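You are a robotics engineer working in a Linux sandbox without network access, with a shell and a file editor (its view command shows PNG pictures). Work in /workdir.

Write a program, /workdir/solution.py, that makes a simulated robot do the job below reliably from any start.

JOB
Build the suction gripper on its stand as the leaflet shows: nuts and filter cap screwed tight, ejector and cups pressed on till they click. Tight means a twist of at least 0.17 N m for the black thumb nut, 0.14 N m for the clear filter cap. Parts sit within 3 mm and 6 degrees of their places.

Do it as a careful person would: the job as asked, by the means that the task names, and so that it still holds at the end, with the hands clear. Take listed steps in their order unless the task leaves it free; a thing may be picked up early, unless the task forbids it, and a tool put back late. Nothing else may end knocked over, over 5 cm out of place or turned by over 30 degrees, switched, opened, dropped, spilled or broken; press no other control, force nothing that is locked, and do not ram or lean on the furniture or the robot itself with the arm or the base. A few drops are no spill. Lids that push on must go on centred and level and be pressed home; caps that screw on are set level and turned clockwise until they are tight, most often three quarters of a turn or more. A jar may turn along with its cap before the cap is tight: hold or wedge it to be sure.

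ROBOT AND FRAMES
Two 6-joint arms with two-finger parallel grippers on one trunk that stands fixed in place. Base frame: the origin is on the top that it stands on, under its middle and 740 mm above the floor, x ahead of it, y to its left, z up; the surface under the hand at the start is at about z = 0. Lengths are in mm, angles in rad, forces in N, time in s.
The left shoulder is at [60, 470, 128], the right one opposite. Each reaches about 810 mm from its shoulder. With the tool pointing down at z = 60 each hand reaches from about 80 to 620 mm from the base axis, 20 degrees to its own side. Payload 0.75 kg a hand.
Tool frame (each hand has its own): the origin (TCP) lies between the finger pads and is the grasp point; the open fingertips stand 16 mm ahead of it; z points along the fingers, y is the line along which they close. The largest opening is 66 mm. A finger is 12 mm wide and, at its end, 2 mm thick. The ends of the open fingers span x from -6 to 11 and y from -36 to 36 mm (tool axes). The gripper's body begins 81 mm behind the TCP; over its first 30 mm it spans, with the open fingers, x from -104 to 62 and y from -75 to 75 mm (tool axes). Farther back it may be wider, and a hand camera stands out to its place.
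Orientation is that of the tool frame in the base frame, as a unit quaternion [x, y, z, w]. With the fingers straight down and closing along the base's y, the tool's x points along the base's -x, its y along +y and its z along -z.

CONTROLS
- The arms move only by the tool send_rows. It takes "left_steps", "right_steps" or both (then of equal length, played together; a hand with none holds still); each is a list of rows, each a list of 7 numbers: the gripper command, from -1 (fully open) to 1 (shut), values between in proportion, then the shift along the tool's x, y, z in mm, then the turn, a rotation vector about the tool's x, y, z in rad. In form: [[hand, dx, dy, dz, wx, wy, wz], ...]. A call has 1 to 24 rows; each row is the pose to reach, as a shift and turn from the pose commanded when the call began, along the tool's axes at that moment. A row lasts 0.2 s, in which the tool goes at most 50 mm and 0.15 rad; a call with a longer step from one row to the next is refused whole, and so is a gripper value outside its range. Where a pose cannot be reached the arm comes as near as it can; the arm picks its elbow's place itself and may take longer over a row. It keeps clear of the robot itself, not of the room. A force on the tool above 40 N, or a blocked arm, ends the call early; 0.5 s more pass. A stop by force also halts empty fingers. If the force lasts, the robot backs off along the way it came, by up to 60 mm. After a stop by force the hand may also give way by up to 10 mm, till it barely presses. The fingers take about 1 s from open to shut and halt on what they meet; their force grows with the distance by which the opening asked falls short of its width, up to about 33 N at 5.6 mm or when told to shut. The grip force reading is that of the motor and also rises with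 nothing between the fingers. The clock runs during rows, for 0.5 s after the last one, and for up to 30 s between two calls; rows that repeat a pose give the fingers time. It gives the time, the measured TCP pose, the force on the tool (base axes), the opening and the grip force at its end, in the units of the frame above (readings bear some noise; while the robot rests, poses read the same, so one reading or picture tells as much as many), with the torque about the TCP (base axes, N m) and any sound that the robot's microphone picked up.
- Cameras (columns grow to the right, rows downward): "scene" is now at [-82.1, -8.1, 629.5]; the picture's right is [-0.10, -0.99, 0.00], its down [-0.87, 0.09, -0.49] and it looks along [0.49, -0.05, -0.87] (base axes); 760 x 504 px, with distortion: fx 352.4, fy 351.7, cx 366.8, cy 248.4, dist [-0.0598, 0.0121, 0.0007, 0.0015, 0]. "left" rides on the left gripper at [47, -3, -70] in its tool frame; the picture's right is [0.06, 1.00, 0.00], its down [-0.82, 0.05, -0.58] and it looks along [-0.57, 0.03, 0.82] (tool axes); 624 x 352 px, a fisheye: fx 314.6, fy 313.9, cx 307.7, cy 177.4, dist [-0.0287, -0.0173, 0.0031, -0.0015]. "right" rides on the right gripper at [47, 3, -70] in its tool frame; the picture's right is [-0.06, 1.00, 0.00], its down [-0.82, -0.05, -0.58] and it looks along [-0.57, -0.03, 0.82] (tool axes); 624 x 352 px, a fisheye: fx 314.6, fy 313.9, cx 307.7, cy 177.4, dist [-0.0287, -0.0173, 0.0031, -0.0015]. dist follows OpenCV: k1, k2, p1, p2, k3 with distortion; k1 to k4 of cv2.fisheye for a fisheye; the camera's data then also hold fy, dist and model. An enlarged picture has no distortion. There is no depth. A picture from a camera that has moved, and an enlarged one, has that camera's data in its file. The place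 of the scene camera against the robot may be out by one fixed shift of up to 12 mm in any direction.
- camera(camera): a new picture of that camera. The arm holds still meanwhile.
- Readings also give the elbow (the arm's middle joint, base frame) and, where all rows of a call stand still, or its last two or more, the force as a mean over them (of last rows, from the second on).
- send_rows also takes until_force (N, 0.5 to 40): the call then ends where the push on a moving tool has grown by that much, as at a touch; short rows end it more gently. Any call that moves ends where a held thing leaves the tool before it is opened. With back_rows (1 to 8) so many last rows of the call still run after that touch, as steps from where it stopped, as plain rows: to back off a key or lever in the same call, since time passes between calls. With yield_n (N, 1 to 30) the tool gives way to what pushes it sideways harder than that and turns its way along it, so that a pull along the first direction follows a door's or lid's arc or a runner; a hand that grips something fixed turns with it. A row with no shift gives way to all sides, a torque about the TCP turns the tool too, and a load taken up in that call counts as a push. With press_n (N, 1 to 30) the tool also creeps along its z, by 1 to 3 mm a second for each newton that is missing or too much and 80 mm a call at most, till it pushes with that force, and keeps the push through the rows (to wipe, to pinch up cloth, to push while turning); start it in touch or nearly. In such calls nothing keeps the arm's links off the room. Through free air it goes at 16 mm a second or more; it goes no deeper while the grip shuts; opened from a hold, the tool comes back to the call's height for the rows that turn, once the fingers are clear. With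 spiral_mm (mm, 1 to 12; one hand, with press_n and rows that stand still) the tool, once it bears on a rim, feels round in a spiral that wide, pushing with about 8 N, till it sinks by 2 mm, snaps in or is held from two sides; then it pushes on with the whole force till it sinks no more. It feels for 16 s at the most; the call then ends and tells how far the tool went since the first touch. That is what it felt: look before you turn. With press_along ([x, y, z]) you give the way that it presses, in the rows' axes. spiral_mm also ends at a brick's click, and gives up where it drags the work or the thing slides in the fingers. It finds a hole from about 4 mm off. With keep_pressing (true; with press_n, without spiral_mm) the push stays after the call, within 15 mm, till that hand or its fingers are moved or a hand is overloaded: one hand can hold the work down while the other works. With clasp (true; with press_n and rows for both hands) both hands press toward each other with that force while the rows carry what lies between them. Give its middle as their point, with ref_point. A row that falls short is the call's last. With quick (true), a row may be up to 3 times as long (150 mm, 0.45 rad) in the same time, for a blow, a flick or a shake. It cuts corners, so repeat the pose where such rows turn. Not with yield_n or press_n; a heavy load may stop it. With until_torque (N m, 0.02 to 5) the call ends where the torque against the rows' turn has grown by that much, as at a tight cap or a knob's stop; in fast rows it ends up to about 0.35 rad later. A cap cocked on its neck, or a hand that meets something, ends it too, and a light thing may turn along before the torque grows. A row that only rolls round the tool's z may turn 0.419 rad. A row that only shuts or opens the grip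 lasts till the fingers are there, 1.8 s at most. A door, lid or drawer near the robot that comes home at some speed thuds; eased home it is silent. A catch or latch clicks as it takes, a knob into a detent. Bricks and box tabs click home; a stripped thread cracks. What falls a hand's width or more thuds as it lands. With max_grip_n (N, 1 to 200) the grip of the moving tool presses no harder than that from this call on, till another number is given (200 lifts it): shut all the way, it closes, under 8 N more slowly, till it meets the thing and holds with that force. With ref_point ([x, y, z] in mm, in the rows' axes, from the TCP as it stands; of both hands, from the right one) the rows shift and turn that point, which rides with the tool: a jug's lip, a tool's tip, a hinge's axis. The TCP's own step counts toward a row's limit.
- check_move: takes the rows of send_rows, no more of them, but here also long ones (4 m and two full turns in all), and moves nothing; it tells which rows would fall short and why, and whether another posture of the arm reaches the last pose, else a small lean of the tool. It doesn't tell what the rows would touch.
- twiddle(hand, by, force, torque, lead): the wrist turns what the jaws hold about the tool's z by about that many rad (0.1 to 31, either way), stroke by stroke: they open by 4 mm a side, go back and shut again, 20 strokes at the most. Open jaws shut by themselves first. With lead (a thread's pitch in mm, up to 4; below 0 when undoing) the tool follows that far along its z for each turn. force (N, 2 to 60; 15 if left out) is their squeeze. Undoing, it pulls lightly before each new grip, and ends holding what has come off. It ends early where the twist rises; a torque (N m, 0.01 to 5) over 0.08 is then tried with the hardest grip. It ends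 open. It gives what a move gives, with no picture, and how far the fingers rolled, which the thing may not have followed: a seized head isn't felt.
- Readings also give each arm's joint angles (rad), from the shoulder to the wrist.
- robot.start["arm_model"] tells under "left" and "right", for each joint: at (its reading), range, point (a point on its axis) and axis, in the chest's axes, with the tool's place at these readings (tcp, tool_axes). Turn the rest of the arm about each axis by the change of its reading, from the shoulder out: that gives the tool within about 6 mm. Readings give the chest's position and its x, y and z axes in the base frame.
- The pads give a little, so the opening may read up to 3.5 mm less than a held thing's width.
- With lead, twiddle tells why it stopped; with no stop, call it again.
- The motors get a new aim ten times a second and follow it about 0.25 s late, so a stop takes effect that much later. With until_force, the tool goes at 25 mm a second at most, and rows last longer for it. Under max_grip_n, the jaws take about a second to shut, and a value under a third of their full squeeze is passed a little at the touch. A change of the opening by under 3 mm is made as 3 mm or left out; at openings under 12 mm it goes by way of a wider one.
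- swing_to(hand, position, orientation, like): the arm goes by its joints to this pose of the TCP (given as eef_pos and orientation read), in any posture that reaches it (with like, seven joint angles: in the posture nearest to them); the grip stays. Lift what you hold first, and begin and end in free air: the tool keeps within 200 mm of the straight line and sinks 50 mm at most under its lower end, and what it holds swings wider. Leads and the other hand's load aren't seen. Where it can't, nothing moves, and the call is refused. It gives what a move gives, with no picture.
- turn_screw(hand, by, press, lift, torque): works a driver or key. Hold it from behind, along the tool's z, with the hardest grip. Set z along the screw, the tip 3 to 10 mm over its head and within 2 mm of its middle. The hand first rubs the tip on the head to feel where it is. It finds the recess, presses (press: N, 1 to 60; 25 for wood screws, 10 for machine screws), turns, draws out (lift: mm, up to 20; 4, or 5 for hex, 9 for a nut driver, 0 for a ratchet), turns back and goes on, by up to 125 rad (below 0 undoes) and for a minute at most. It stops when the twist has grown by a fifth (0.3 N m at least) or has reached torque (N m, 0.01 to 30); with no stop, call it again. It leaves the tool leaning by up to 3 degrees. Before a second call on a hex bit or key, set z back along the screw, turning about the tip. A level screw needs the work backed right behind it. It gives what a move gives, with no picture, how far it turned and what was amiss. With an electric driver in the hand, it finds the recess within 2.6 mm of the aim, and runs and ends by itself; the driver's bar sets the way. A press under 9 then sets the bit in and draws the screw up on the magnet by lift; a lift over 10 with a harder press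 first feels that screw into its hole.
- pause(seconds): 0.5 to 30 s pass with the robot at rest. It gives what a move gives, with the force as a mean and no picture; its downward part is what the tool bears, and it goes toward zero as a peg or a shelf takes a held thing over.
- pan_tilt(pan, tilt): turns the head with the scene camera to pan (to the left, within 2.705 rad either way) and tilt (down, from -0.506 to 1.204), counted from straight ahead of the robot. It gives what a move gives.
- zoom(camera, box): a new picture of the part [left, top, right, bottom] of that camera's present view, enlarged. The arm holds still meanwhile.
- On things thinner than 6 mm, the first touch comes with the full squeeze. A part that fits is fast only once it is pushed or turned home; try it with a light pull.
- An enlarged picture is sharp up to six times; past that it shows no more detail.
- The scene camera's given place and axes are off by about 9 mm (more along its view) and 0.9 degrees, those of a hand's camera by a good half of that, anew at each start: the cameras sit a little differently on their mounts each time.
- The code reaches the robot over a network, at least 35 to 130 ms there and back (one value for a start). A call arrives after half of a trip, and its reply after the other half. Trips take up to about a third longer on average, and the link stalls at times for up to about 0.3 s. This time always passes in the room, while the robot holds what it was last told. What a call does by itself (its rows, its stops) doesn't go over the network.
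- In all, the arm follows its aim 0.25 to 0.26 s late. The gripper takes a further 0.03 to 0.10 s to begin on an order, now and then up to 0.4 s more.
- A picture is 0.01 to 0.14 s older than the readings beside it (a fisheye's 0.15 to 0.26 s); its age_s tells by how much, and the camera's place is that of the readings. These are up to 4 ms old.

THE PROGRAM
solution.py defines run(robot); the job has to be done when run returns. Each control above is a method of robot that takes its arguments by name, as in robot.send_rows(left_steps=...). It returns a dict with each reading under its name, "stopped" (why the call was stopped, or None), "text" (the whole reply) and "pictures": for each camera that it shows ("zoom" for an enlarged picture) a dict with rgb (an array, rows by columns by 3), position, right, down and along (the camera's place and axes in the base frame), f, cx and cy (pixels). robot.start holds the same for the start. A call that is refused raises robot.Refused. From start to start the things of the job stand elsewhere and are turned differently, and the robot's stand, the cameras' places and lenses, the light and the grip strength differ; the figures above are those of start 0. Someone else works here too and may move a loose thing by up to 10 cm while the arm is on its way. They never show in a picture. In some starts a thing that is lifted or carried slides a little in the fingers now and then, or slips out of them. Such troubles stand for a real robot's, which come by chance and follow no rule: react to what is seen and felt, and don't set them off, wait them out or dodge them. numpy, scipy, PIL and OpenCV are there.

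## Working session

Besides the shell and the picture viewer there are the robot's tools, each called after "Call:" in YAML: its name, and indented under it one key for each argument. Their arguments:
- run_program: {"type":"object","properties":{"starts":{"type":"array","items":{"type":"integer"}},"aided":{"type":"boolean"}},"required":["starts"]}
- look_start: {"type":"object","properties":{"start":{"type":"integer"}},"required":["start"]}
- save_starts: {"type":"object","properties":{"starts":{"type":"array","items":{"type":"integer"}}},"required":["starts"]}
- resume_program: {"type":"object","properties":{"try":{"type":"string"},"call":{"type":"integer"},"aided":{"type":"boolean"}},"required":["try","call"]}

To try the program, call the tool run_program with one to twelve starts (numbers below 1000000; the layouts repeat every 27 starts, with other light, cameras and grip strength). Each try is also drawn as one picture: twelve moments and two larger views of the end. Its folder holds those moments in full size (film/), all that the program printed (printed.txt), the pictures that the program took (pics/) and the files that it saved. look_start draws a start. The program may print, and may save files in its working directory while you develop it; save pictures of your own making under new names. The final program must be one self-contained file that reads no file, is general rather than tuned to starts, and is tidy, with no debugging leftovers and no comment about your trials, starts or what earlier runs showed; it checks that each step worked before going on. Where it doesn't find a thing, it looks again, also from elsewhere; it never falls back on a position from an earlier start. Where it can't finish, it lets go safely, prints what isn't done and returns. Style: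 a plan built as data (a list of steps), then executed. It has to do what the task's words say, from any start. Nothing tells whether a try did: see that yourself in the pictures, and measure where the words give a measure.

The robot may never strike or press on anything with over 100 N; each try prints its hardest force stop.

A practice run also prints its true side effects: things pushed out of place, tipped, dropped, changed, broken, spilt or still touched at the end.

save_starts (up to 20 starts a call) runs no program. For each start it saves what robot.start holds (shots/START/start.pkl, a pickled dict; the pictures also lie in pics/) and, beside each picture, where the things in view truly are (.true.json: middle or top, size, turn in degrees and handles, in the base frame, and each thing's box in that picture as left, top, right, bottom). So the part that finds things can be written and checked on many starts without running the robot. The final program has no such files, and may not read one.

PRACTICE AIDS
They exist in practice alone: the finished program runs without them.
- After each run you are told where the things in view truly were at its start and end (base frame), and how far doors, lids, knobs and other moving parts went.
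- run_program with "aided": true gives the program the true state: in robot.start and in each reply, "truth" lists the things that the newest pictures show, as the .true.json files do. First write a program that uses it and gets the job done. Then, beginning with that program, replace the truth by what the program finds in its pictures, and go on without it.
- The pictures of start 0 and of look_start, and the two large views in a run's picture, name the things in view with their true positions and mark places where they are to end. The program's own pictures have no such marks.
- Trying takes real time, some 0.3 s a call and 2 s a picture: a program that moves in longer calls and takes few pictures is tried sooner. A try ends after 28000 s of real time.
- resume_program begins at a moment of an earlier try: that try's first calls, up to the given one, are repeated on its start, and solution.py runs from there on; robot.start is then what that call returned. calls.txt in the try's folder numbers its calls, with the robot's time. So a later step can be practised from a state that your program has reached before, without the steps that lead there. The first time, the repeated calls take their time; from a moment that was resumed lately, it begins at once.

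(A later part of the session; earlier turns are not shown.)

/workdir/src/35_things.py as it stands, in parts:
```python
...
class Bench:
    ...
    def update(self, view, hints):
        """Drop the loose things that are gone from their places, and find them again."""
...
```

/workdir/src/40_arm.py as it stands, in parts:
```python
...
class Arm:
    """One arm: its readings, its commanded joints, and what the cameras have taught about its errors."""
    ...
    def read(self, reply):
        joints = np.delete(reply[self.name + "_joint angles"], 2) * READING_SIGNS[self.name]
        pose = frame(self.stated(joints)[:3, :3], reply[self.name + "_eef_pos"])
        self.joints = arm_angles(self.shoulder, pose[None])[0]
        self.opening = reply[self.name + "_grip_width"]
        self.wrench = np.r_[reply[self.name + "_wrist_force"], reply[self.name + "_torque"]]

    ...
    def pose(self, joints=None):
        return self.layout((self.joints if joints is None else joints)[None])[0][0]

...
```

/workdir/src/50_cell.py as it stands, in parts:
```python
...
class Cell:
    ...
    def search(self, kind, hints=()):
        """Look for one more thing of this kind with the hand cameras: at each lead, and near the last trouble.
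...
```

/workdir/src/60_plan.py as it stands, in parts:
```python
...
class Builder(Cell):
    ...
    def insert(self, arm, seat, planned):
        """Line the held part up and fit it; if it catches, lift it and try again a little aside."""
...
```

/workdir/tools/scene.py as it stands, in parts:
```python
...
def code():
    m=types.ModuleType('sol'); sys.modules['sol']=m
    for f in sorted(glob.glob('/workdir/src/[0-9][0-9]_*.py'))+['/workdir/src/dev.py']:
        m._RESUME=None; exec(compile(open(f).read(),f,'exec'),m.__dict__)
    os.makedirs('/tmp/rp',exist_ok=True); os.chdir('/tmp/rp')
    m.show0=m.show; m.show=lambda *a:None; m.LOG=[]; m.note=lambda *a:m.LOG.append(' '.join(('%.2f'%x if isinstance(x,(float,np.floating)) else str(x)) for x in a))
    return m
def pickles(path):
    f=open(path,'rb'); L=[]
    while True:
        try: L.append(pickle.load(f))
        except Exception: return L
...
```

View /tmp/a.png

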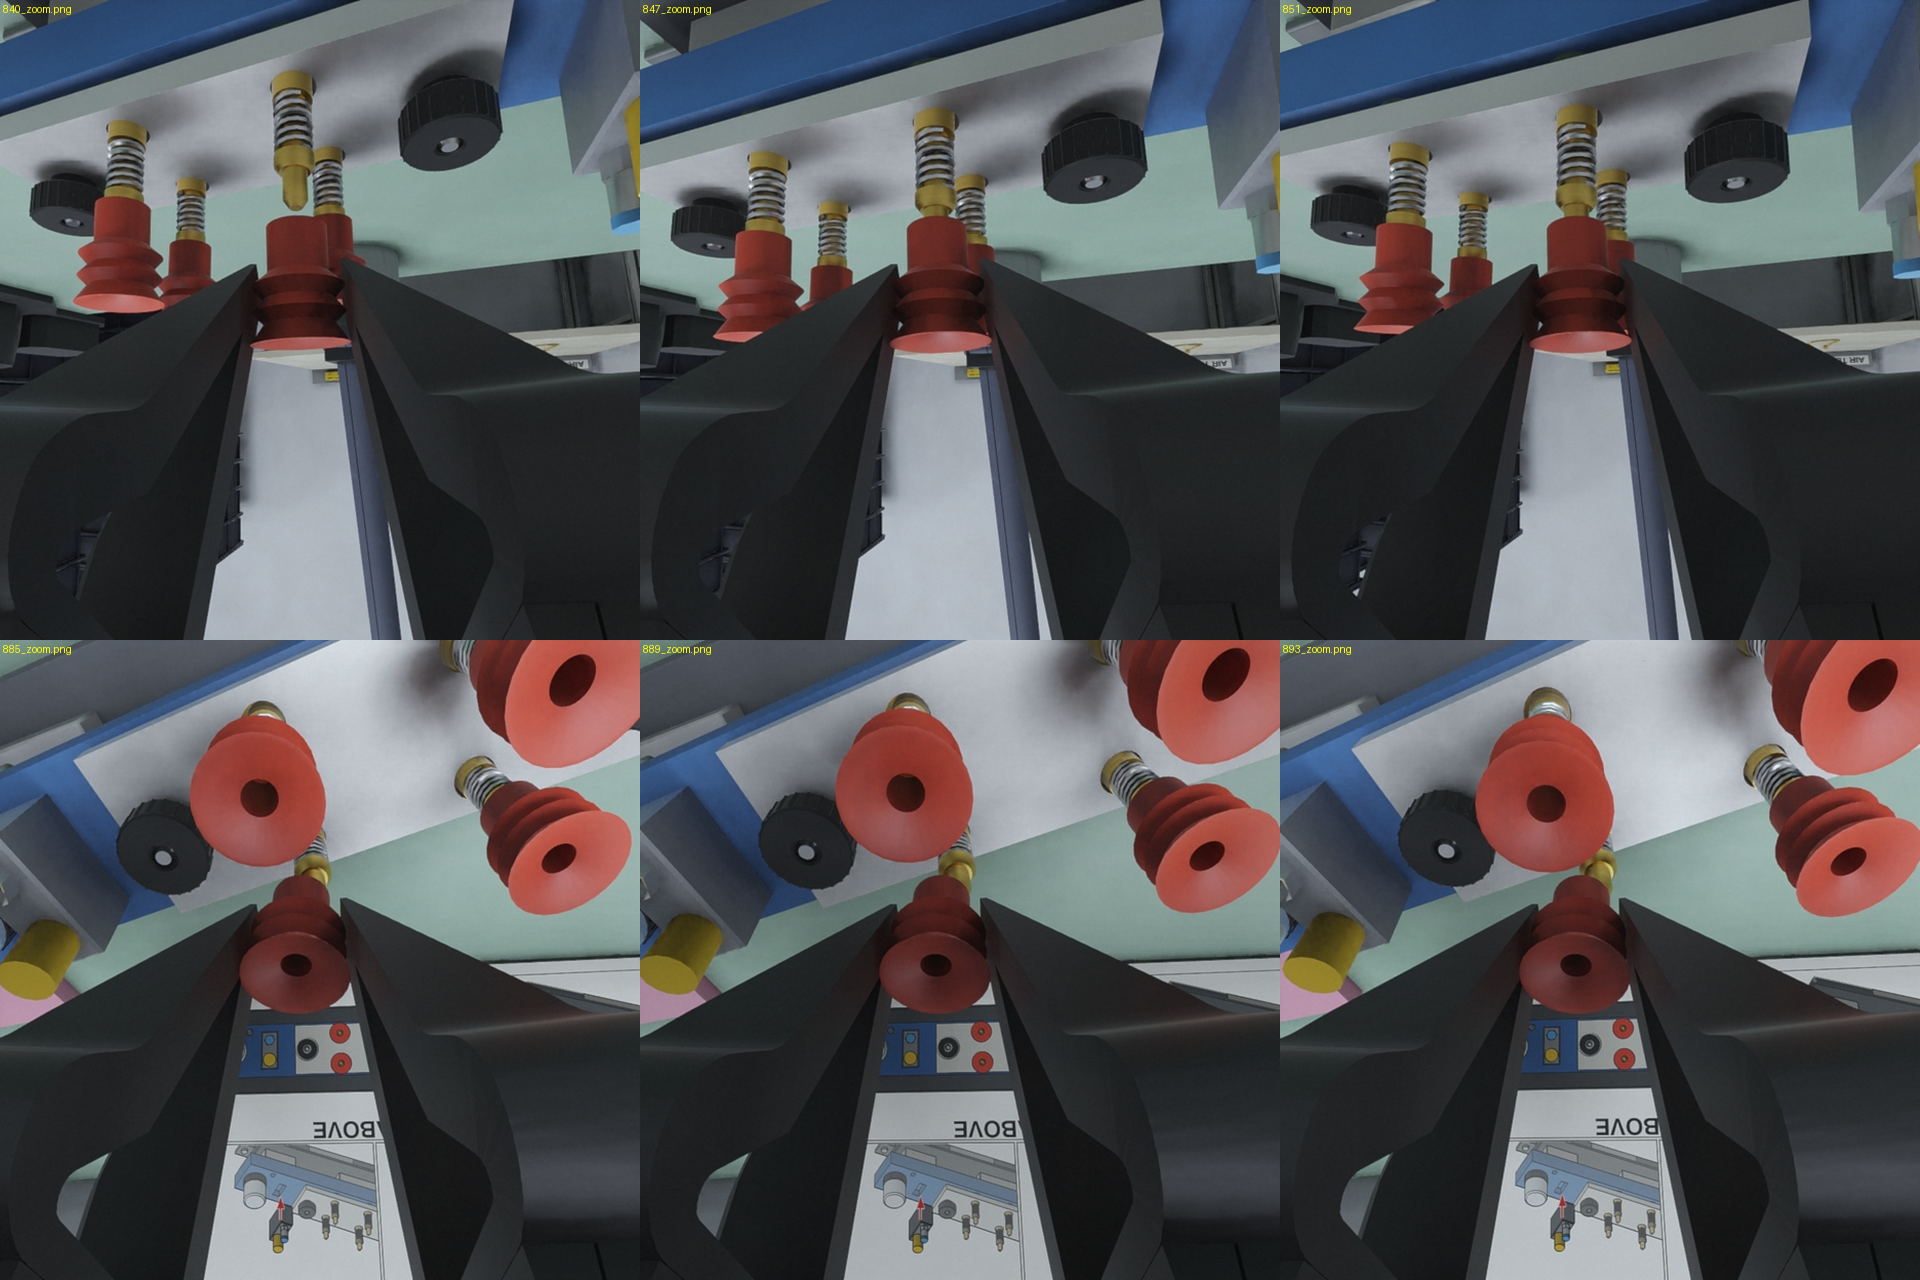

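```bash
cd /workdir; cat > /tmp/st1.py <<'E'
import re,glob,numpy as np,collections
rows=[]
for f in sorted(glob.glob('runs/0[2-4]*/log.txt')):
    run=f.split('/')[1]
    if int(run[:3])<28: continue
    L=open(f).read().split('\n')
    for i,l in enumerate(L):
        m=re.search(r'seen (cup|ejector) \[(.*?)\] ?(TRUE.*)?',l)
        if not m: continue
        v=np.array(m[2].split(),float)
        if not -7<v[2]<12 or np.hypot(*v[:2])>8: continue
        if 'lower' not in ''.join(L[i-5:i]): continue
        nxt=[]
        for k in L[i+1:i+16]:
            if 'press ' in k and 'STEP' not in k: nxt.append('S' if 'SNAP' in k else 'p')
            elif 'TEXT' in k or 'STOPPED' in k: continue
            else: nxt.append(k.split('] ')[1].split()[0] if '] ' in k else ''); break
        rows.append((run,l.split()[0],m[1],np.hypot(*v[:2]),v[2],np.hypot(*v[3:5]),m[3],''.join(nxt)))
for kind in('cup','ejector'):
    R=[r for r in rows if r[2]==kind]; ok=[r for r in R if 'S' in r[7][:9] and r[7][0] in'pS']
    print(kind,len(R),'clicked',len(ok),'lean pct',np.percentile([r[5] for r in ok],[50,90,99,100]).round(1),'xy',np.percentile([r[3] for r in ok],[50,90,99,100]).round(1),'z',np.percentile([r[4] for r in ok],[0,10,50,90,100]).round(1))
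    for r in R:
        if r not in ok or r[5]>3.3: print('  ',r[0],r[1],'xy %.1f z %.1f lean %.1f'%r[3:6],r[6],r[7])
E
python3 /tmp/st1.py
```

```text
cup 282 clicked 157 lean pct [1.2 3.3 3.8 3.9] xy [0.6 1.2 2.3 2.6] z [3.9 5.6 6.3 6.9 9.5]
   031_start29 [589 xy 1.1 z 6.3 lean 3.8 TRUE-0.4,+0.0,+0.2/t4~3 pppppSSlocalise
   031_start31 [659 xy 0.4 z 5.9 lean 5.9 TRUE+0.7,-0.6,-0.3/t6~5 localise
   031_start33 [733 xy 0.4 z 6.6 lean 4.7 TRUE+0.7,-0.4,-0.0/t5~4 localise
   031_start33 [744 xy 0.4 z 6.6 lean 3.7 TRUE-0.2,-0.5,-0.0/t4~3 pppSSlocalise
   031_start36 [751 xy 0.6 z 6.4 lean 5.8 TRUE+0.6,+0.2,+0.2/t6~5 localise
   031_start36 [768 xy 0.5 z 6.4 lean 8.5 TRUE-0.2,-0.2,+0.3/t9~8 localise
   031_start37 [661 xy 0.5 z 6.6 lean 4.0 TRUE-0.6,+0.3,-0.0/t4~3 localise
   031_start37 [672 xy 0.6 z 6.6 lean 4.1 TRUE-0.8,-0.2,-0.0/t4~4 localise
   031_start37 [683 xy 0.6 z 6.8 lean 4.9 TRUE-0.6,-0.3,-0.2/t5~4 localise
   033_start57 [924 xy 0.8 z 6.4 lean 0.4 TRUE-0.9,-0.5,+0.2/t0~0 INJECT
   033_start57 [1030 xy 0.7 z 6.3 lean 3.5 TRUE-1.0,+0.1,+0.3/t3~3 pppSSSTEP
   034_start67 [988 xy 0.7 z 6.3 lean 4.3 TRUE+0.3,-0.4,+0.2/t4~4 localise
   034_start67 [1004 xy 0.5 z 6.4 lean 3.0 TRUE-0.3,-0.4,+0.1/t3~2 INJECT
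   034_start67 [1026 xy 0.6 z 5.8 lean 4.4 TRUE-0.7,-0.9,-0.3/t4~4 move
   034_start67 [1039 xy 0.2 z 6.0 lean 7.1 TRUE-1.0,-0.3,-0.4/t7~7 localise
   034_start67 [1053 xy 0.2 z 6.0 lean 8.0 TRUE-0.5,-0.4,-0.4/t8~8 localise
   034_start67 [1071 xy 0.4 z 5.1 lean 32.2 TRUE-0.4,-0.7,+0.5/t33~32 localise
   034_start67 [1083 xy 0.4 z 6.2 lean 8.8 TRUE-1.0,-0.2,-0.5/t9~8 localise
   034_start67 [1095 xy 0.5 z 6.0 lean 10.8 TRUE-0.7,+0.1,-0.3/t11~10 localise
   034_start67 [1208 xy 0.4 z 6.7 lean 4.3 TRUE-0.3,+0.1,-0.1/t5~4 localise
   034_start67 [1221 xy 0.6 z 6.4 lean 4.3 TRUE-0.6,+0.3,+0.1/t4~4 localise
   035_start54 [658 xy 0.4 z 6.8 lean 3.5 TRUE-0.1,-0.3,-0.2/t4~3 ppppSSSTEP
   035_start54 [775 xy 2.9 z 11.5 lean 0.3 TRUE-2.5,-36.7,+4.1/t14~0 circle
   035_start55 [743 xy 0.6 z 6.1 lean 4.1 TRUE+0.3,-0.8,+0.4/t4~4 localise
   035_start58 [632 xy 0.3 z 6.1 lean 3.3 TRUE-0.3,-0.4,+0.5/t4~3 ppppSSSTEP
   035_start58 [667 xy 1.1 z 6.4 lean 3.8 TRUE-0.0,-1.2,+0.2/t4~3 pppSSSTEP
   035_start58 [724 xy 0.3 z 5.7 lean 1.7 TRUE+6.0,-0.4,+1.9/t11~1 pppppppplocalise
   035_start58 [900 xy 0.7 z -6.8 lean 0.5 TRUE-89.4,+27.1,+2.3/t2~0 ppplocalise
   035_start58 [919 xy 1.3 z -6.3 lean 0.3 TRUE-91.1,+27.9,+3.9/t1~0 ppplocalise
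   035_start58 [995 xy 1.6 z -6.5 lean 0.1 TRUE-84.7,+26.6,-6.9/t12~0 ppplocalise
   035_start58 [1027 xy 1.2 z -5.7 lean 0.4 TRUE-85.4,+26.0,-6.8/t12~0 ppplocalise
   035_start58 [1059 xy 1.7 z -6.8 lean 0.2 TRUE-85.8,+26.2,-6.6/t12~0 ppplocalise
   035_start58 [1151 xy 1.2 z -6.3 lean 0.4 TRUE-88.2,+26.3,+0.8/t3~0 ppplocalise
   035_start58 [1226 xy 1.4 z -5.4 lean 0.2 TRUE-87.7,+28.0,+1.0/t2~0 ppplocalise
   035_start58 [1260 xy 1.4 z -5.5 lean 0.4 TRUE-85.0,+27.9,-5.9/t13~0 ppplocalise
   035_start58 [1279 xy 1.1 z -5.5 lean 0.1 TRUE-85.8,+27.9,-5.9/t13~0 ppplocalise
   035_start58 [1311 xy 2.1 z -6.9 lean 0.3 TRUE-85.6,+28.4,-5.5/t12~0 ppplocalise
   035_start58 [1377 xy 1.1 z -6.4 lean 0.4 TRUE-87.7,+27.1,+1.0/t2~0 ppplocalise
   035_start58 [1396 xy 2.3 z -6.1 lean 0.4 TRUE-88.7,+27.2,+0.6/t2~0 ppplocalise
   035_start58 [1442 xy 2.9 z -6.4 lean 0.6 TRUE-88.4,+27.4,+0.9/t1~0 ppplocalise
   035_start58 [1509 xy 1.2 z -5.6 lean 0.3 TRUE-87.9,+28.2,+0.2/t1~0 ppplocalise
   035_start58 [1541 xy 1.2 z -6.3 lean 0.1 TRUE-87.1,+28.3,-0.2/t1~0 ppplocalise
   035_start58 [1673 xy 1.5 z -6.3 lean 0.2 TRUE-89.2,+26.5,+3.9/t2~0 ppplocalise
   035_start59 [656 xy 0.4 z 6.8 lean 3.5 TRUE+0.3,+0.1,-0.2/t3~3 pppSSSTEP
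   035_start59 [744 xy 5.6 z -5.1 lean 1.1 TRUE-12.3,-128.2,+15.7/t86~1 localise
   035_start59 [757 xy 2.6 z -4.7 lean 0.1 TRUE-8.4,-129.4,+17.3/t84~0 pppppplocalise
   035_start59 [782 xy 1.6 z -5.8 lean 0.2 TRUE-10.3,-135.5,+17.4/t84~0 ppppplocalise
   035_start59 [804 xy 0.8 z -6.1 lean 0.4 TRUE-10.1,-135.2,+17.7/t83~0 ppppplocalise
   035_start59 [825 xy 2.4 z 9.3 lean 0.4 TRUE-9.0,-134.3,+18.3/t83~0 pppplocalise
   035_start59 [921 xy 1.3 z -6.4 lean 0.4 TRUE-1.8,-157.1,+2.0/t6~0 ppplocalise
   035_start59 [1032 xy 2.3 z -4.9 lean 0.4 TRUE-7.5,-149.3,-0.5/t1~0 pppplocalise
   035_start59 [1065 xy 1.9 z -5.8 lean 0.1 TRUE-9.8,-149.1,-0.6/t2~0 pppplocalise
   035_start59 [1101 xy 2.5 z -5.8 lean 0.2 TRUE-7.5,-150.7,-0.6/t3~0 ppplocalise
   035_start59 [1120 xy 0.5 z -5.9 lean 0.4 TRUE-8.7,-149.8,-0.5/t3~0 pppplocalise
   035_start59 [1175 xy 0.9 z -3.5 lean 0.6 TRUE-9.5,-152.6,+1.0/t1~0 ppppppplocalise
   035_start59 [1197 xy 1.0 z 3.0 lean 0.7 TRUE-9.2,-152.1,+0.6/t1~0 pppppplocalise
   035_start59 [1220 xy 1.6 z 3.4 lean 1.1 TRUE-10.4,-152.6,+1.2/t1~1 pppplocalise
   035_start59 [1239 xy 1.6 z 2.1 lean 0.4 TRUE-12.1,-155.1,+2.5/t27~0 ppppplocalise
   035_start59 [1260 xy 0.4 z 1.6 lean 1.0 TRUE-13.6,-158.1,+3.9/t43~1 pppplocalise
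   035_start59 [1331 xy 2.1 z -4.8 lean 0.3 TRUE-9.2,-155.3,+7.4/t19~0 ppplocalise
   035_start59 [1354 xy 1.1 z -2.8 lean 0.4 TRUE-1.1,-158.0,+2.4/t43~0 pppplocalise
   035_start59 [1374 xy 1.4 z -1.6 lean 0.5 TRUE-11.0,-160.7,+7.2/t49~0 pppppplocalise
   035_start59 [1396 xy 1.4 z -2.0 lean 0.6 TRUE-11.2,-161.1,+7.6/t49~0 ppppppplocalise
   035_start59 [1419 xy 1.6 z -2.9 lean 0.1 TRUE-11.6,-162.5,+9.5/t52~0 pppppplocalise
   035_start59 [1441 xy 2.2 z -2.4 lean 0.5 TRUE-11.4,-162.8,+9.0/t52~0 ppppppplocalise
   035_start59 [1500 xy 1.5 z 3.5 lean 2.8 TRUE-6.3,-167.0,+1.2/t3~2 pppplocalise
   035_start59 [1523 xy 1.3 z -2.8 lean 0.6 TRUE-4.9,-167.1,+5.4/t28~0 ppppppplocalise
   035_start59 [1572 xy 1.1 z -6.7 lean 0.2 TRUE-0.7,-168.0,+8.3/t54~0 pppplocalise
   035_start60 [710 xy 4.6 z 4.2 lean 2.0 TRUE-6.2,-1.7,+2.4/t11~1 localise
   035_start60 [722 xy 2.6 z 5.5 lean 1.2 TRUE-6.4,-0.7,+2.1/t11~1 ppppppppplocalise
   035_start60 [748 xy 0.8 z 3.6 lean 0.8 TRUE-5.0,-1.2,+4.9/t37~0 pppppppplocalise
   035_start60 [840 xy 1.1 z -6.5 lean 0.4 TRUE-88.9,+6.0,+1.1/t2~0 ppplocalise
   035_start60 [859 xy 1.6 z -6.3 lean 0.1 TRUE-88.8,+5.8,+0.8/t2~0 ppplocalise
   035_start60 [894 xy 1.0 z -6.0 lean 0.1 TRUE-88.6,+6.0,+0.6/t1~0 ppplocalise
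   035_start60 [926 xy 2.5 z -5.6 lean 0.3 TRUE-88.7,+5.9,+1.2/t1~0 ppplocalise
   035_start60 [1050 xy 2.6 z -5.5 lean 0.2 TRUE-88.6,+7.6,+1.1/t2~0 ppplocalise
   035_start60 [1122 xy 1.4 z -5.8 lean 0.3 TRUE-88.9,+6.6,+1.4/t1~0 ppplocalise
   035_start60 [1157 xy 0.8 z -6.9 lean 0.4 TRUE-88.8,+7.1,+1.4/t2~0 ppplocalise
   035_start60 [1194 xy 2.5 z -5.8 lean 0.2 TRUE-88.6,+6.7,+1.4/t2~0 ppplocalise
   035_start60 [1273 xy 2.2 z -5.4 lean 0.4 TRUE-88.0,+8.9,-0.0/t2~0 pplocalise
   035_start60 [1324 xy 3.4 z -6.6 lean 0.1 TRUE-88.2,+8.6,+0.1/t2~0 TROUBLE
   035_start60 [1661 xy 1.6 z -5.6 lean 0.3 None ppplocalise
   035_start60 [1698 xy 3.9 z -6.9 lean 0.6 None localise
   035_start60 [1711 xy 1.0 z -6.7 lean 0.2 None pplocalise
   035_start61 [661 xy 0.5 z 5.9 lean 7.8 TRUE-0.9,-0.4,-0.4/t8~7 localise
   035_start61 [676 xy 0.4 z 5.8 lean 9.5 TRUE-0.3,-0.4,-0.2/t10~9 localise
   035_start61 [689 xy 2.5 z 9.0 lean 0.6 TRUE-0.5,+0.0,+0.4/t1~0 pppppppplocalise
   035_start61 [792 xy 0.6 z 5.8 lean 3.9 TRUE-0.9,-0.7,-0.3/t5~3 ppppSSSTEP
   035_start61 [829 xy 1.1 z 6.4 lean 4.6 TRUE-0.6,-1.0,+0.1/t5~4 localise
   035_start61 [844 xy 1.5 z 6.1 lean 4.4 TRUE-1.0,-0.5,+0.4/t4~4 localise
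   035_start62 [841 xy 0.9 z 8.8 lean 0.7 TRUE+13.2,-117.6,+6.8/t12~0 ppppppppplocalise
   035_start62 [864 xy 1.2 z 10.4 lean 0.7 TRUE+17.8,-114.5,+7.3/t11~0 circle
   035_start62 [871 xy 2.2 z 8.1 lean 0.7 TRUE+17.2,-115.0,+7.5/t11~0 ppppppppplocalise
   035_start62 [909 xy 4.6 z 10.5 lean 1.4 TRUE+9.7,-121.3,+4.2/t10~1 circle
   035_start62 [915 xy 7.6 z 7.4 lean 1.0 TRUE+8.7,-124.1,+5.2/t8~1 localise
   035_start63 [734 xy 2.3 z 9.4 lean 0.6 TRUE+0.7,+0.3,-0.8/t1~0 pppppppplocalise
   035_start64 [749 xy 0.3 z 4.7 lean 6.0 TRUE+1.2,-0.8,+1.0/t7~5 localise
   035_start64 [807 xy 0.7 z 5.6 lean 7.8 TRUE-0.5,+0.5,+0.0/t8~7 localise
   035_start64 [889 xy 2.3 z 9.5 lean 0.3 TRUE-0.4,-0.8,+0.1/t0~0 pppppppplocalise
   035_start64 [921 xy 3.5 z 9.1 lean 1.6 TRUE+0.6,-1.3,+0.4/t1~1 localise
   035_start64 [941 xy 1.8 z 9.0 lean 1.3 TRUE-0.2,-1.3,+0.6/t1~1 ppppppppplocalise
   035_start64 [983 xy 1.0 z -6.4 lean 0.4 TRUE-30.2,-0.7,+29.0/t1~0 pppppppplocalise
   035_start64 [1276 xy 3.8 z -6.9 lean 0.2 TRUE+162.1,-37.0,+56.5/t56~0 TROUBLE
   035_start66 [669 xy 0.3 z 6.1 lean 7.5 TRUE-0.0,-0.0,-0.4/t8~7 localise
   035_start66 [681 xy 0.4 z 6.7 lean 3.7 TRUE+0.6,+0.6,-0.1/t4~3 ppppSSSTEP
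   036_start55 [664 xy 0.5 z 5.9 lean 0.5 TRUE-0.2,+0.7,+0.6/t1~0 INJECT
   036_start55 [678 xy 0.2 z 6.1 lean 6.0 TRUE-0.3,-0.0,-0.6/t10~6 localise
   036_start55 [692 xy 0.7 z 5.9 lean 7.8 TRUE-0.3,-0.1,-0.3/t8~7 localise
   036_start55 [706 xy 1.2 z 5.6 lean 3.4 TRUE-1.9,+0.0,-0.1/t4~3 pppSSlocalise
   036_start55 [766 xy 0.3 z 5.4 lean 1.8 TRUE+0.6,-0.9,+0.1/t2~1 INJECT
   036_start55 [865 xy 0.5 z 5.5 lean 4.0 TRUE-0.4,-0.8,+0.0/t4~4 INJECT
   036_start55 [882 xy 0.1 z 5.1 lean 15.9 TRUE-0.2,-0.2,-0.1/t16~16 localise
   036_start55 [926 xy 2.2 z 10.6 lean 19.3 TRUE-1.4,-0.4,-4.3/t10~19 circle
   036_start55 [931 xy 2.4 z 9.5 lean 20.2 TRUE-1.3,-0.3,-4.2/t12~20 circle
   036_start55 [936 xy 2.6 z 8.2 lean 20.8 TRUE-0.6,-0.1,-2.8/t16~20 localise
   037_start55 [716 xy 0.4 z 5.4 lean 3.7 TRUE-0.5,+0.1,+0.0/t3~3 INJECT
   037_start55 [788 xy 0.3 z 5.4 lean 0.1 TRUE+0.3,+0.1,+0.1/t0~0 INJECT
   037_start55 [863 xy 0.7 z 6.5 lean 4.5 TRUE-0.6,-0.3,+0.0/t4~4 localise
   037_start55 [877 xy 0.4 z 6.1 lean 1.6 TRUE-0.2,+0.0,+0.4/t2~1 INJECT
   037_start55 [892 xy 3.6 z 8.9 lean 0.9 TRUE-1.5,-0.6,+0.6/t1~0 circle
   037_start55 [977 xy 0.2 z 7.0 lean 1.1 TRUE+0.0,+0.1,-0.4/t1~1 INJECT
   038_start54 [660 xy 0.7 z 6.0 lean 4.2 TRUE-0.9,-1.0,+0.5/t4~4 localise
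   038_start58 [626 xy 0.4 z 6.4 lean 3.4 TRUE-0.2,-0.3,+0.1/t3~3 ppppSSSTEP
   038_start58 [659 xy 1.4 z 6.5 lean 3.6 TRUE-0.2,-1.9,+0.0/t3~3 pppSSSTEP
   038_start64 [707 xy 0.4 z 6.1 lean 5.3 TRUE+0.3,-0.2,+0.5/t5~5 localise
   038_start64 [812 xy 0.3 z 6.7 lean 5.6 TRUE+1.0,+0.6,-0.1/t6~5 localise
   038_start64 [826 xy 0.8 z 9.9 lean 2.9 TRUE+0.7,-0.3,+0.7/t3~2 circle
   038_start64 [832 xy 0.5 z 6.8 lean 9.1 TRUE+0.4,-0.1,-0.1/t9~9 localise
   038_start64 [855 xy 4.6 z 9.4 lean 2.6 TRUE+0.9,-0.1,+0.2/t3~2 circle
   038_start65 [754 xy 0.9 z 6.0 lean 3.7 TRUE-1.0,+0.4,+0.5/t4~3 pppSSSTEP
   038_start82 [621 xy 0.9 z 5.7 lean 4.8 TRUE+0.5,+0.3,-0.1/t5~4 localise
   038_start84 [708 xy 1.1 z 5.7 lean 5.2 TRUE-0.2,+1.5,-1.0/t5~5 localise
   038_start84 [723 xy 0.4 z 6.1 lean 4.5 TRUE+0.2,+0.7,-0.5/t5~4 localise
   038_start88 [645 xy 1.3 z 6.5 lean 3.7 TRUE-0.7,-0.7,+0.1/t4~3 ppppSSSTEP
   040_start90 [932 xy 0.4 z 6.6 lean 5.9 TRUE-0.3,-0.0,-1.0/t6~5 localise
   046_start14 [661 xy 0.6 z 6.1 lean 6.9 TRUE-0.4,-0.4,-0.4/t7~6 localise
   046_start14 [676 xy 0.5 z 6.0 lean 3.7 TRUE-0.9,-0.8,-0.3/t4~3 ppppSSSTEP
   046_start15 [722 xy 0.7 z 6.2 lean 3.8 TRUE-0.8,+0.3,+0.4/t4~3 pppSSSTEP
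   046_start15 [774 xy 0.3 z 6.8 lean 5.4 TRUE+0.1,-0.5,-1.2/t6~5 localise
   046_start20 [765 xy 0.5 z 6.5 lean 5.0 TRUE-0.5,+0.3,+0.1/t5~4 localise
   046_start25 [708 xy 2.6 z 9.7 lean 0.4 TRUE+0.6,-0.2,-0.1/t0~0 circle
ejector 64 clicked 43 lean pct [0.7 2.4 3.3 3.5] xy [0.7 1.2 2.5 2.6] z [3.  5.9 7.8 8.4 9.1]
   031_start27 [623 xy 0.9 z 7.3 lean 3.5 TRUE+0.8,-0.1,-0.2/t1~3 ppSSlocalise
   031_start31 [569 xy 3.4 z 8.0 lean 2.4 TRUE+0.3,-1.1,-0.9/t0~2 localise
   031_start35 [1225 xy 3.0 z -4.2 lean 0.9 TRUE-91.4,+127.6,+0.3/t0~0 localise
   031_start35 [1330 xy 2.3 z -5.9 lean 0.3 TRUE-91.8,+127.8,-0.1/t0~0 pppppp
   031_start35 [1400 xy 1.7 z -6.9 lean 0.4 TRUE-92.3,+128.7,-1.0/t1~0 localise
   031_start35 [1535 xy 2.6 z -6.8 lean 0.2 TRUE-92.5,+127.3,-0.2/t1~0 TROUBLE
   031_start35 [1734 xy 2.5 z -5.5 lean 0.2 TRUE-92.0,+128.5,-0.5/t1~0 pppppp
   031_start35 [1761 xy 1.3 z -5.8 lean 0.2 TRUE-91.3,+128.3,+0.8/t0~0 pppppp
   033_start57 [829 xy 4.4 z 8.1 lean 3.2 TRUE+0.5,-2.7,-1.0/t0~3 localise
   033_start57 [840 xy 1.8 z 6.3 lean 0.9 TRUE+0.4,-1.3,-0.3/t1~0 INJECT
   033_start57 [880 xy 3.1 z 9.0 lean 2.8 TRUE-0.3,-0.2,-0.9/t4~2 localise
   033_start67 [884 xy 1.8 z 7.3 lean 0.1 TRUE-0.9,+1.7,-0.2/t1~0 INJECT
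   034_start67 [890 xy 1.3 z 8.1 lean 0.4 TRUE-0.0,+0.8,-0.1/t0~0 INJECT
   034_start67 [925 xy 0.7 z 8.7 lean 0.4 TRUE-2.0,-0.4,-0.6/t3~0 ppppppppplocalise
   035_start54 [573 xy 3.4 z 8.1 lean 0.5 TRUE+0.1,-3.1,-1.0/t1~0 localise
   035_start56 [615 xy 2.3 z 7.8 lean 0.6 TRUE-0.2,+3.3,+0.2/t1~0 ppppppppplocalise
   035_start56 [640 xy 3.3 z 7.6 lean 0.4 TRUE+0.1,+3.4,+0.4/t2~0 localise
   036_start55 [608 xy 0.1 z 5.8 lean 1.7 TRUE+0.1,+0.8,+0.2/t1~1 INJECT
   037_start55 [609 xy 0.9 z 6.1 lean 2.3 TRUE+0.3,+1.2,-0.0/t0~2 INJECT
   037_start55 [623 xy 0.9 z 8.0 lean 0.8 TRUE+0.3,+1.7,+0.1/t2~0 ppppppppplocalise
   037_start55 [647 xy 0.2 z 9.0 lean 1.7 TRUE+0.5,-0.2,-0.9/t1~1 ppppppppplocalise
   038_start65 [590 xy 1.6 z 9.0 lean 0.5 TRUE-0.5,+0.5,-0.9/t0~0 ppppppppplocalise
```

```bash
cd /workdir; sed -i 's/if int(run\[:3\])<28: continue/if int(run[:3])>=31: continue/; s/0\[2-4\]/0[0-4]/' /tmp/st1.py; python3 /tmp/st1.py | grep -v "TRUE[-+][0-9][0-9]" | cut -c1-110 | head -70; cat > /tmp/st2.py <<'E'
import sys,re,glob; sys.path.insert(0,'/workdir/tools')
from scene import *
m=code()
for f in sorted(glob.glob('/workdir/runs/0[34]*/log.txt')):
    run=f.split('/')[-2]
    if int(run[:3])<38: continue
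    L=open(f).read().split('\n'); looks=None
    for i,l in enumerate(L):
        g=re.search(r'seen cup \[(.*?)\]',l)
        if not g or 'lower' not in ''.join(L[i-5:i]): continue
        v=np.array(g[1].split(),float)
        if not 3<v[2]<8.3 or np.hypot(*v[:2])>3 or np.hypot(*v[3:5])<3.5: continue
        looks=looks or {x['call']:x for x in pickles(f'/workdir/runs/{run}/looks.pkl')}
        st=looks[int(l[1:].split()[0])]; d=[a for a in st['arms'] if a['name']==st['arm']][0]
        a=m.Arm.__new__(m.Arm); a.__dict__.update(d); T=a.pose(); y=T[:3,1]; x=np.cross(y,m.UP)
        up=[k for k in L[i-14:i] if 'line up' in k][-1:]; u=np.array(re.search(r'line up \[(.*?)\]',up[0])[1].split(),float) if up else np.zeros(6)
        lo=[k for k in L[i-6:i] if 'lower' in k][-1]; w=np.array(re.search(r'\[([^\[]*?)\] \[',lo[8:])[1].split(),float)
        print(run,l.split()[0],'tilt %2d'%np.degrees(np.arccos(-T[2,2])),'lean about y %+.1f other %+.1f'%(v[3:]@y,v[3:]@x),'| lineup x %+.1f y %+.1f lean %+.1f'%(u[:3]@x,u[:3]@y,u[3:]@y),'| drift x %+.1f y %+.1f turn %+.1f'%(w[:3]@x,w[:3]@y,w[3:]@y),'| base x %+.1f'%(v[:3]@x),lo[-20:])
E
python3 /tmp/st2.py
```

```text
038_start54 [660 tilt 45 lean about y -4.2 other +0.6 | lineup x -0.6 y +0.3 lean -0.0 | drift x -0.4 y -0.9 turn -0.9 | base x +0.7 .1] [-1.5  2.5  7.4]
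038_start58 [659 tilt 59 lean about y +3.5 other +1.0 | lineup x -0.4 y +0.5 lean -0.3 | drift x +0.3 y +0.2 turn +0.1 | base x +0.2 .1] [-0.1 -1.3  6.1]
038_start64 [707 tilt 44 lean about y +5.3 other +0.3 | lineup x +0.8 y -0.0 lean +0.2 | drift x -0.2 y +0.9 turn -0.3 | base x +0.4 . ] [-0.4  3.1  8.3]
038_start64 [812 tilt 44 lean about y -5.5 other -1.1 | lineup x -0.3 y +0.1 lean -0.1 | drift x -0.6 y -1.6 turn -0.2 | base x +0.2   0. ] [1.8 1.5 5.6]
038_start64 [832 tilt 39 lean about y -8.9 other -1.8 | lineup x +0.4 y -0.6 lean -0.0 | drift x -0.4 y -0.2 turn -0.4 | base x +0.3  -0.4] [2.5 2.6 5.8]
038_start65 [754 tilt 44 lean about y -3.7 other +0.1 | lineup x +0.0 y +0.1 lean -0.1 | drift x +0.2 y -1.3 turn -0.5 | base x +0.8 .1] [-2.8  3.5  7.5]
038_start82 [621 tilt 44 lean about y -4.8 other +0.3 | lineup x -0.4 y +0.6 lean +0.1 | drift x -0.2 y -0.5 turn -0.4 | base x +0.7 .2] [-4.2  5.1 10.8]
038_start84 [708 tilt 44 lean about y -5.2 other -0.1 | lineup x +0.1 y -0.7 lean -0.0 | drift x -0.9 y -0.7 turn -0.7 | base x -0.2 .5] [ 2.3 -0.9 11.3]
038_start84 [723 tilt 40 lean about y -4.4 other -0.3 | lineup x -0.3 y -0.2 lean +0.1 | drift x -0.5 y -0.7 turn -0.6 | base x +0.1 . ] [ 0.7 -1.4  9.9]
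038_start88 [645 tilt 60 lean about y +3.7 other +0.2 | lineup x +0.4 y +0.4 lean +0.1 | drift x -0.4 y +1.9 turn +0.6 | base x -1.0 .1] [-2.3 -4.3  7.1]
040_start90 [932 tilt 45 lean about y -5.9 other +0.4 | lineup x -0.6 y +1.0 lean -0.0 | drift x +0.0 y -0.3 turn -0.6 | base x -0.1  -0.1] [1.7 0.7 7.7]
046_start14 [661 tilt 44 lean about y -6.9 other -0.1 | lineup x -0.2 y -0.8 lean +0.1 | drift x -1.0 y -0.3 turn -0.4 | base x +0.6 .3] [-0.3 -1.2  9.7]
046_start14 [676 tilt 38 lean about y -3.7 other -0.7 | lineup x -0.4 y -1.3 lean +0.1 | drift x -0.5 y +0.2 turn -0.4 | base x +0.5 .1] [-1.2  0.8  9.6]
046_start15 [722 tilt 45 lean about y -3.8 other -0.0 | lineup x +0.1 y -0.0 lean -0.2 | drift x +0.4 y -0.1 turn -0.7 | base x +0.6 . ] [-1.7  3.1  5.8]
046_start15 [774 tilt 44 lean about y -5.4 other -0.0 | lineup x +0.2 y -0.7 lean -0.1 | drift x -0.5 y -0.1 turn -0.4 | base x +0.3 .2] [-0.1 -2.1  8.7]
046_start20 [765 tilt 45 lean about y -4.7 other -1.7 | lineup x -0.0 y -0.7 lean -0.3 | drift x -0.5 y +0.4 turn -0.3 | base x +0.3 .2] [-1.   0.7  8.4]Traceback (most recent call last):
  File "/tmp/st1.py", line 21, in <module>
    print(kind,len(R),'clicked',len(ok),'lean pct',np.percentile([r[5] for r in ok],[50,90,99,100]).round(1),'xy',np.percentile([r[3] for r in ok],[50,90,99,100]).round(1),'z',np.percentile([r[4] for r in ok],[0,10,50,90,100]).round(1))
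                                                   ~~~~~~~~~~~~~^^^^^^^^^^^^^^^^^^^^^^^^^^^^^^^^^^^
    return _quantile_unchecked(
        a, q, axis, out, overwrite_input, method, keepdims, weights)
    return _ureduce(a,
                    func=_quantile_ureduce_func,
    ...<5 lines>...
                    overwrite_input=overwrite_input,
                    method=method)
    r = func(a, **kwargs)
    result = _quantile(arr,
                       quantiles=q,
    ...<2 lines>...
                       out=out,
                       weights=wgt)
    slices_having_nans = np.isnan(arr[-1, ...])
                                  ~~~^^^^^^^^^
IndexError: index -1 is out of bounds for axis 0 with size 0
```

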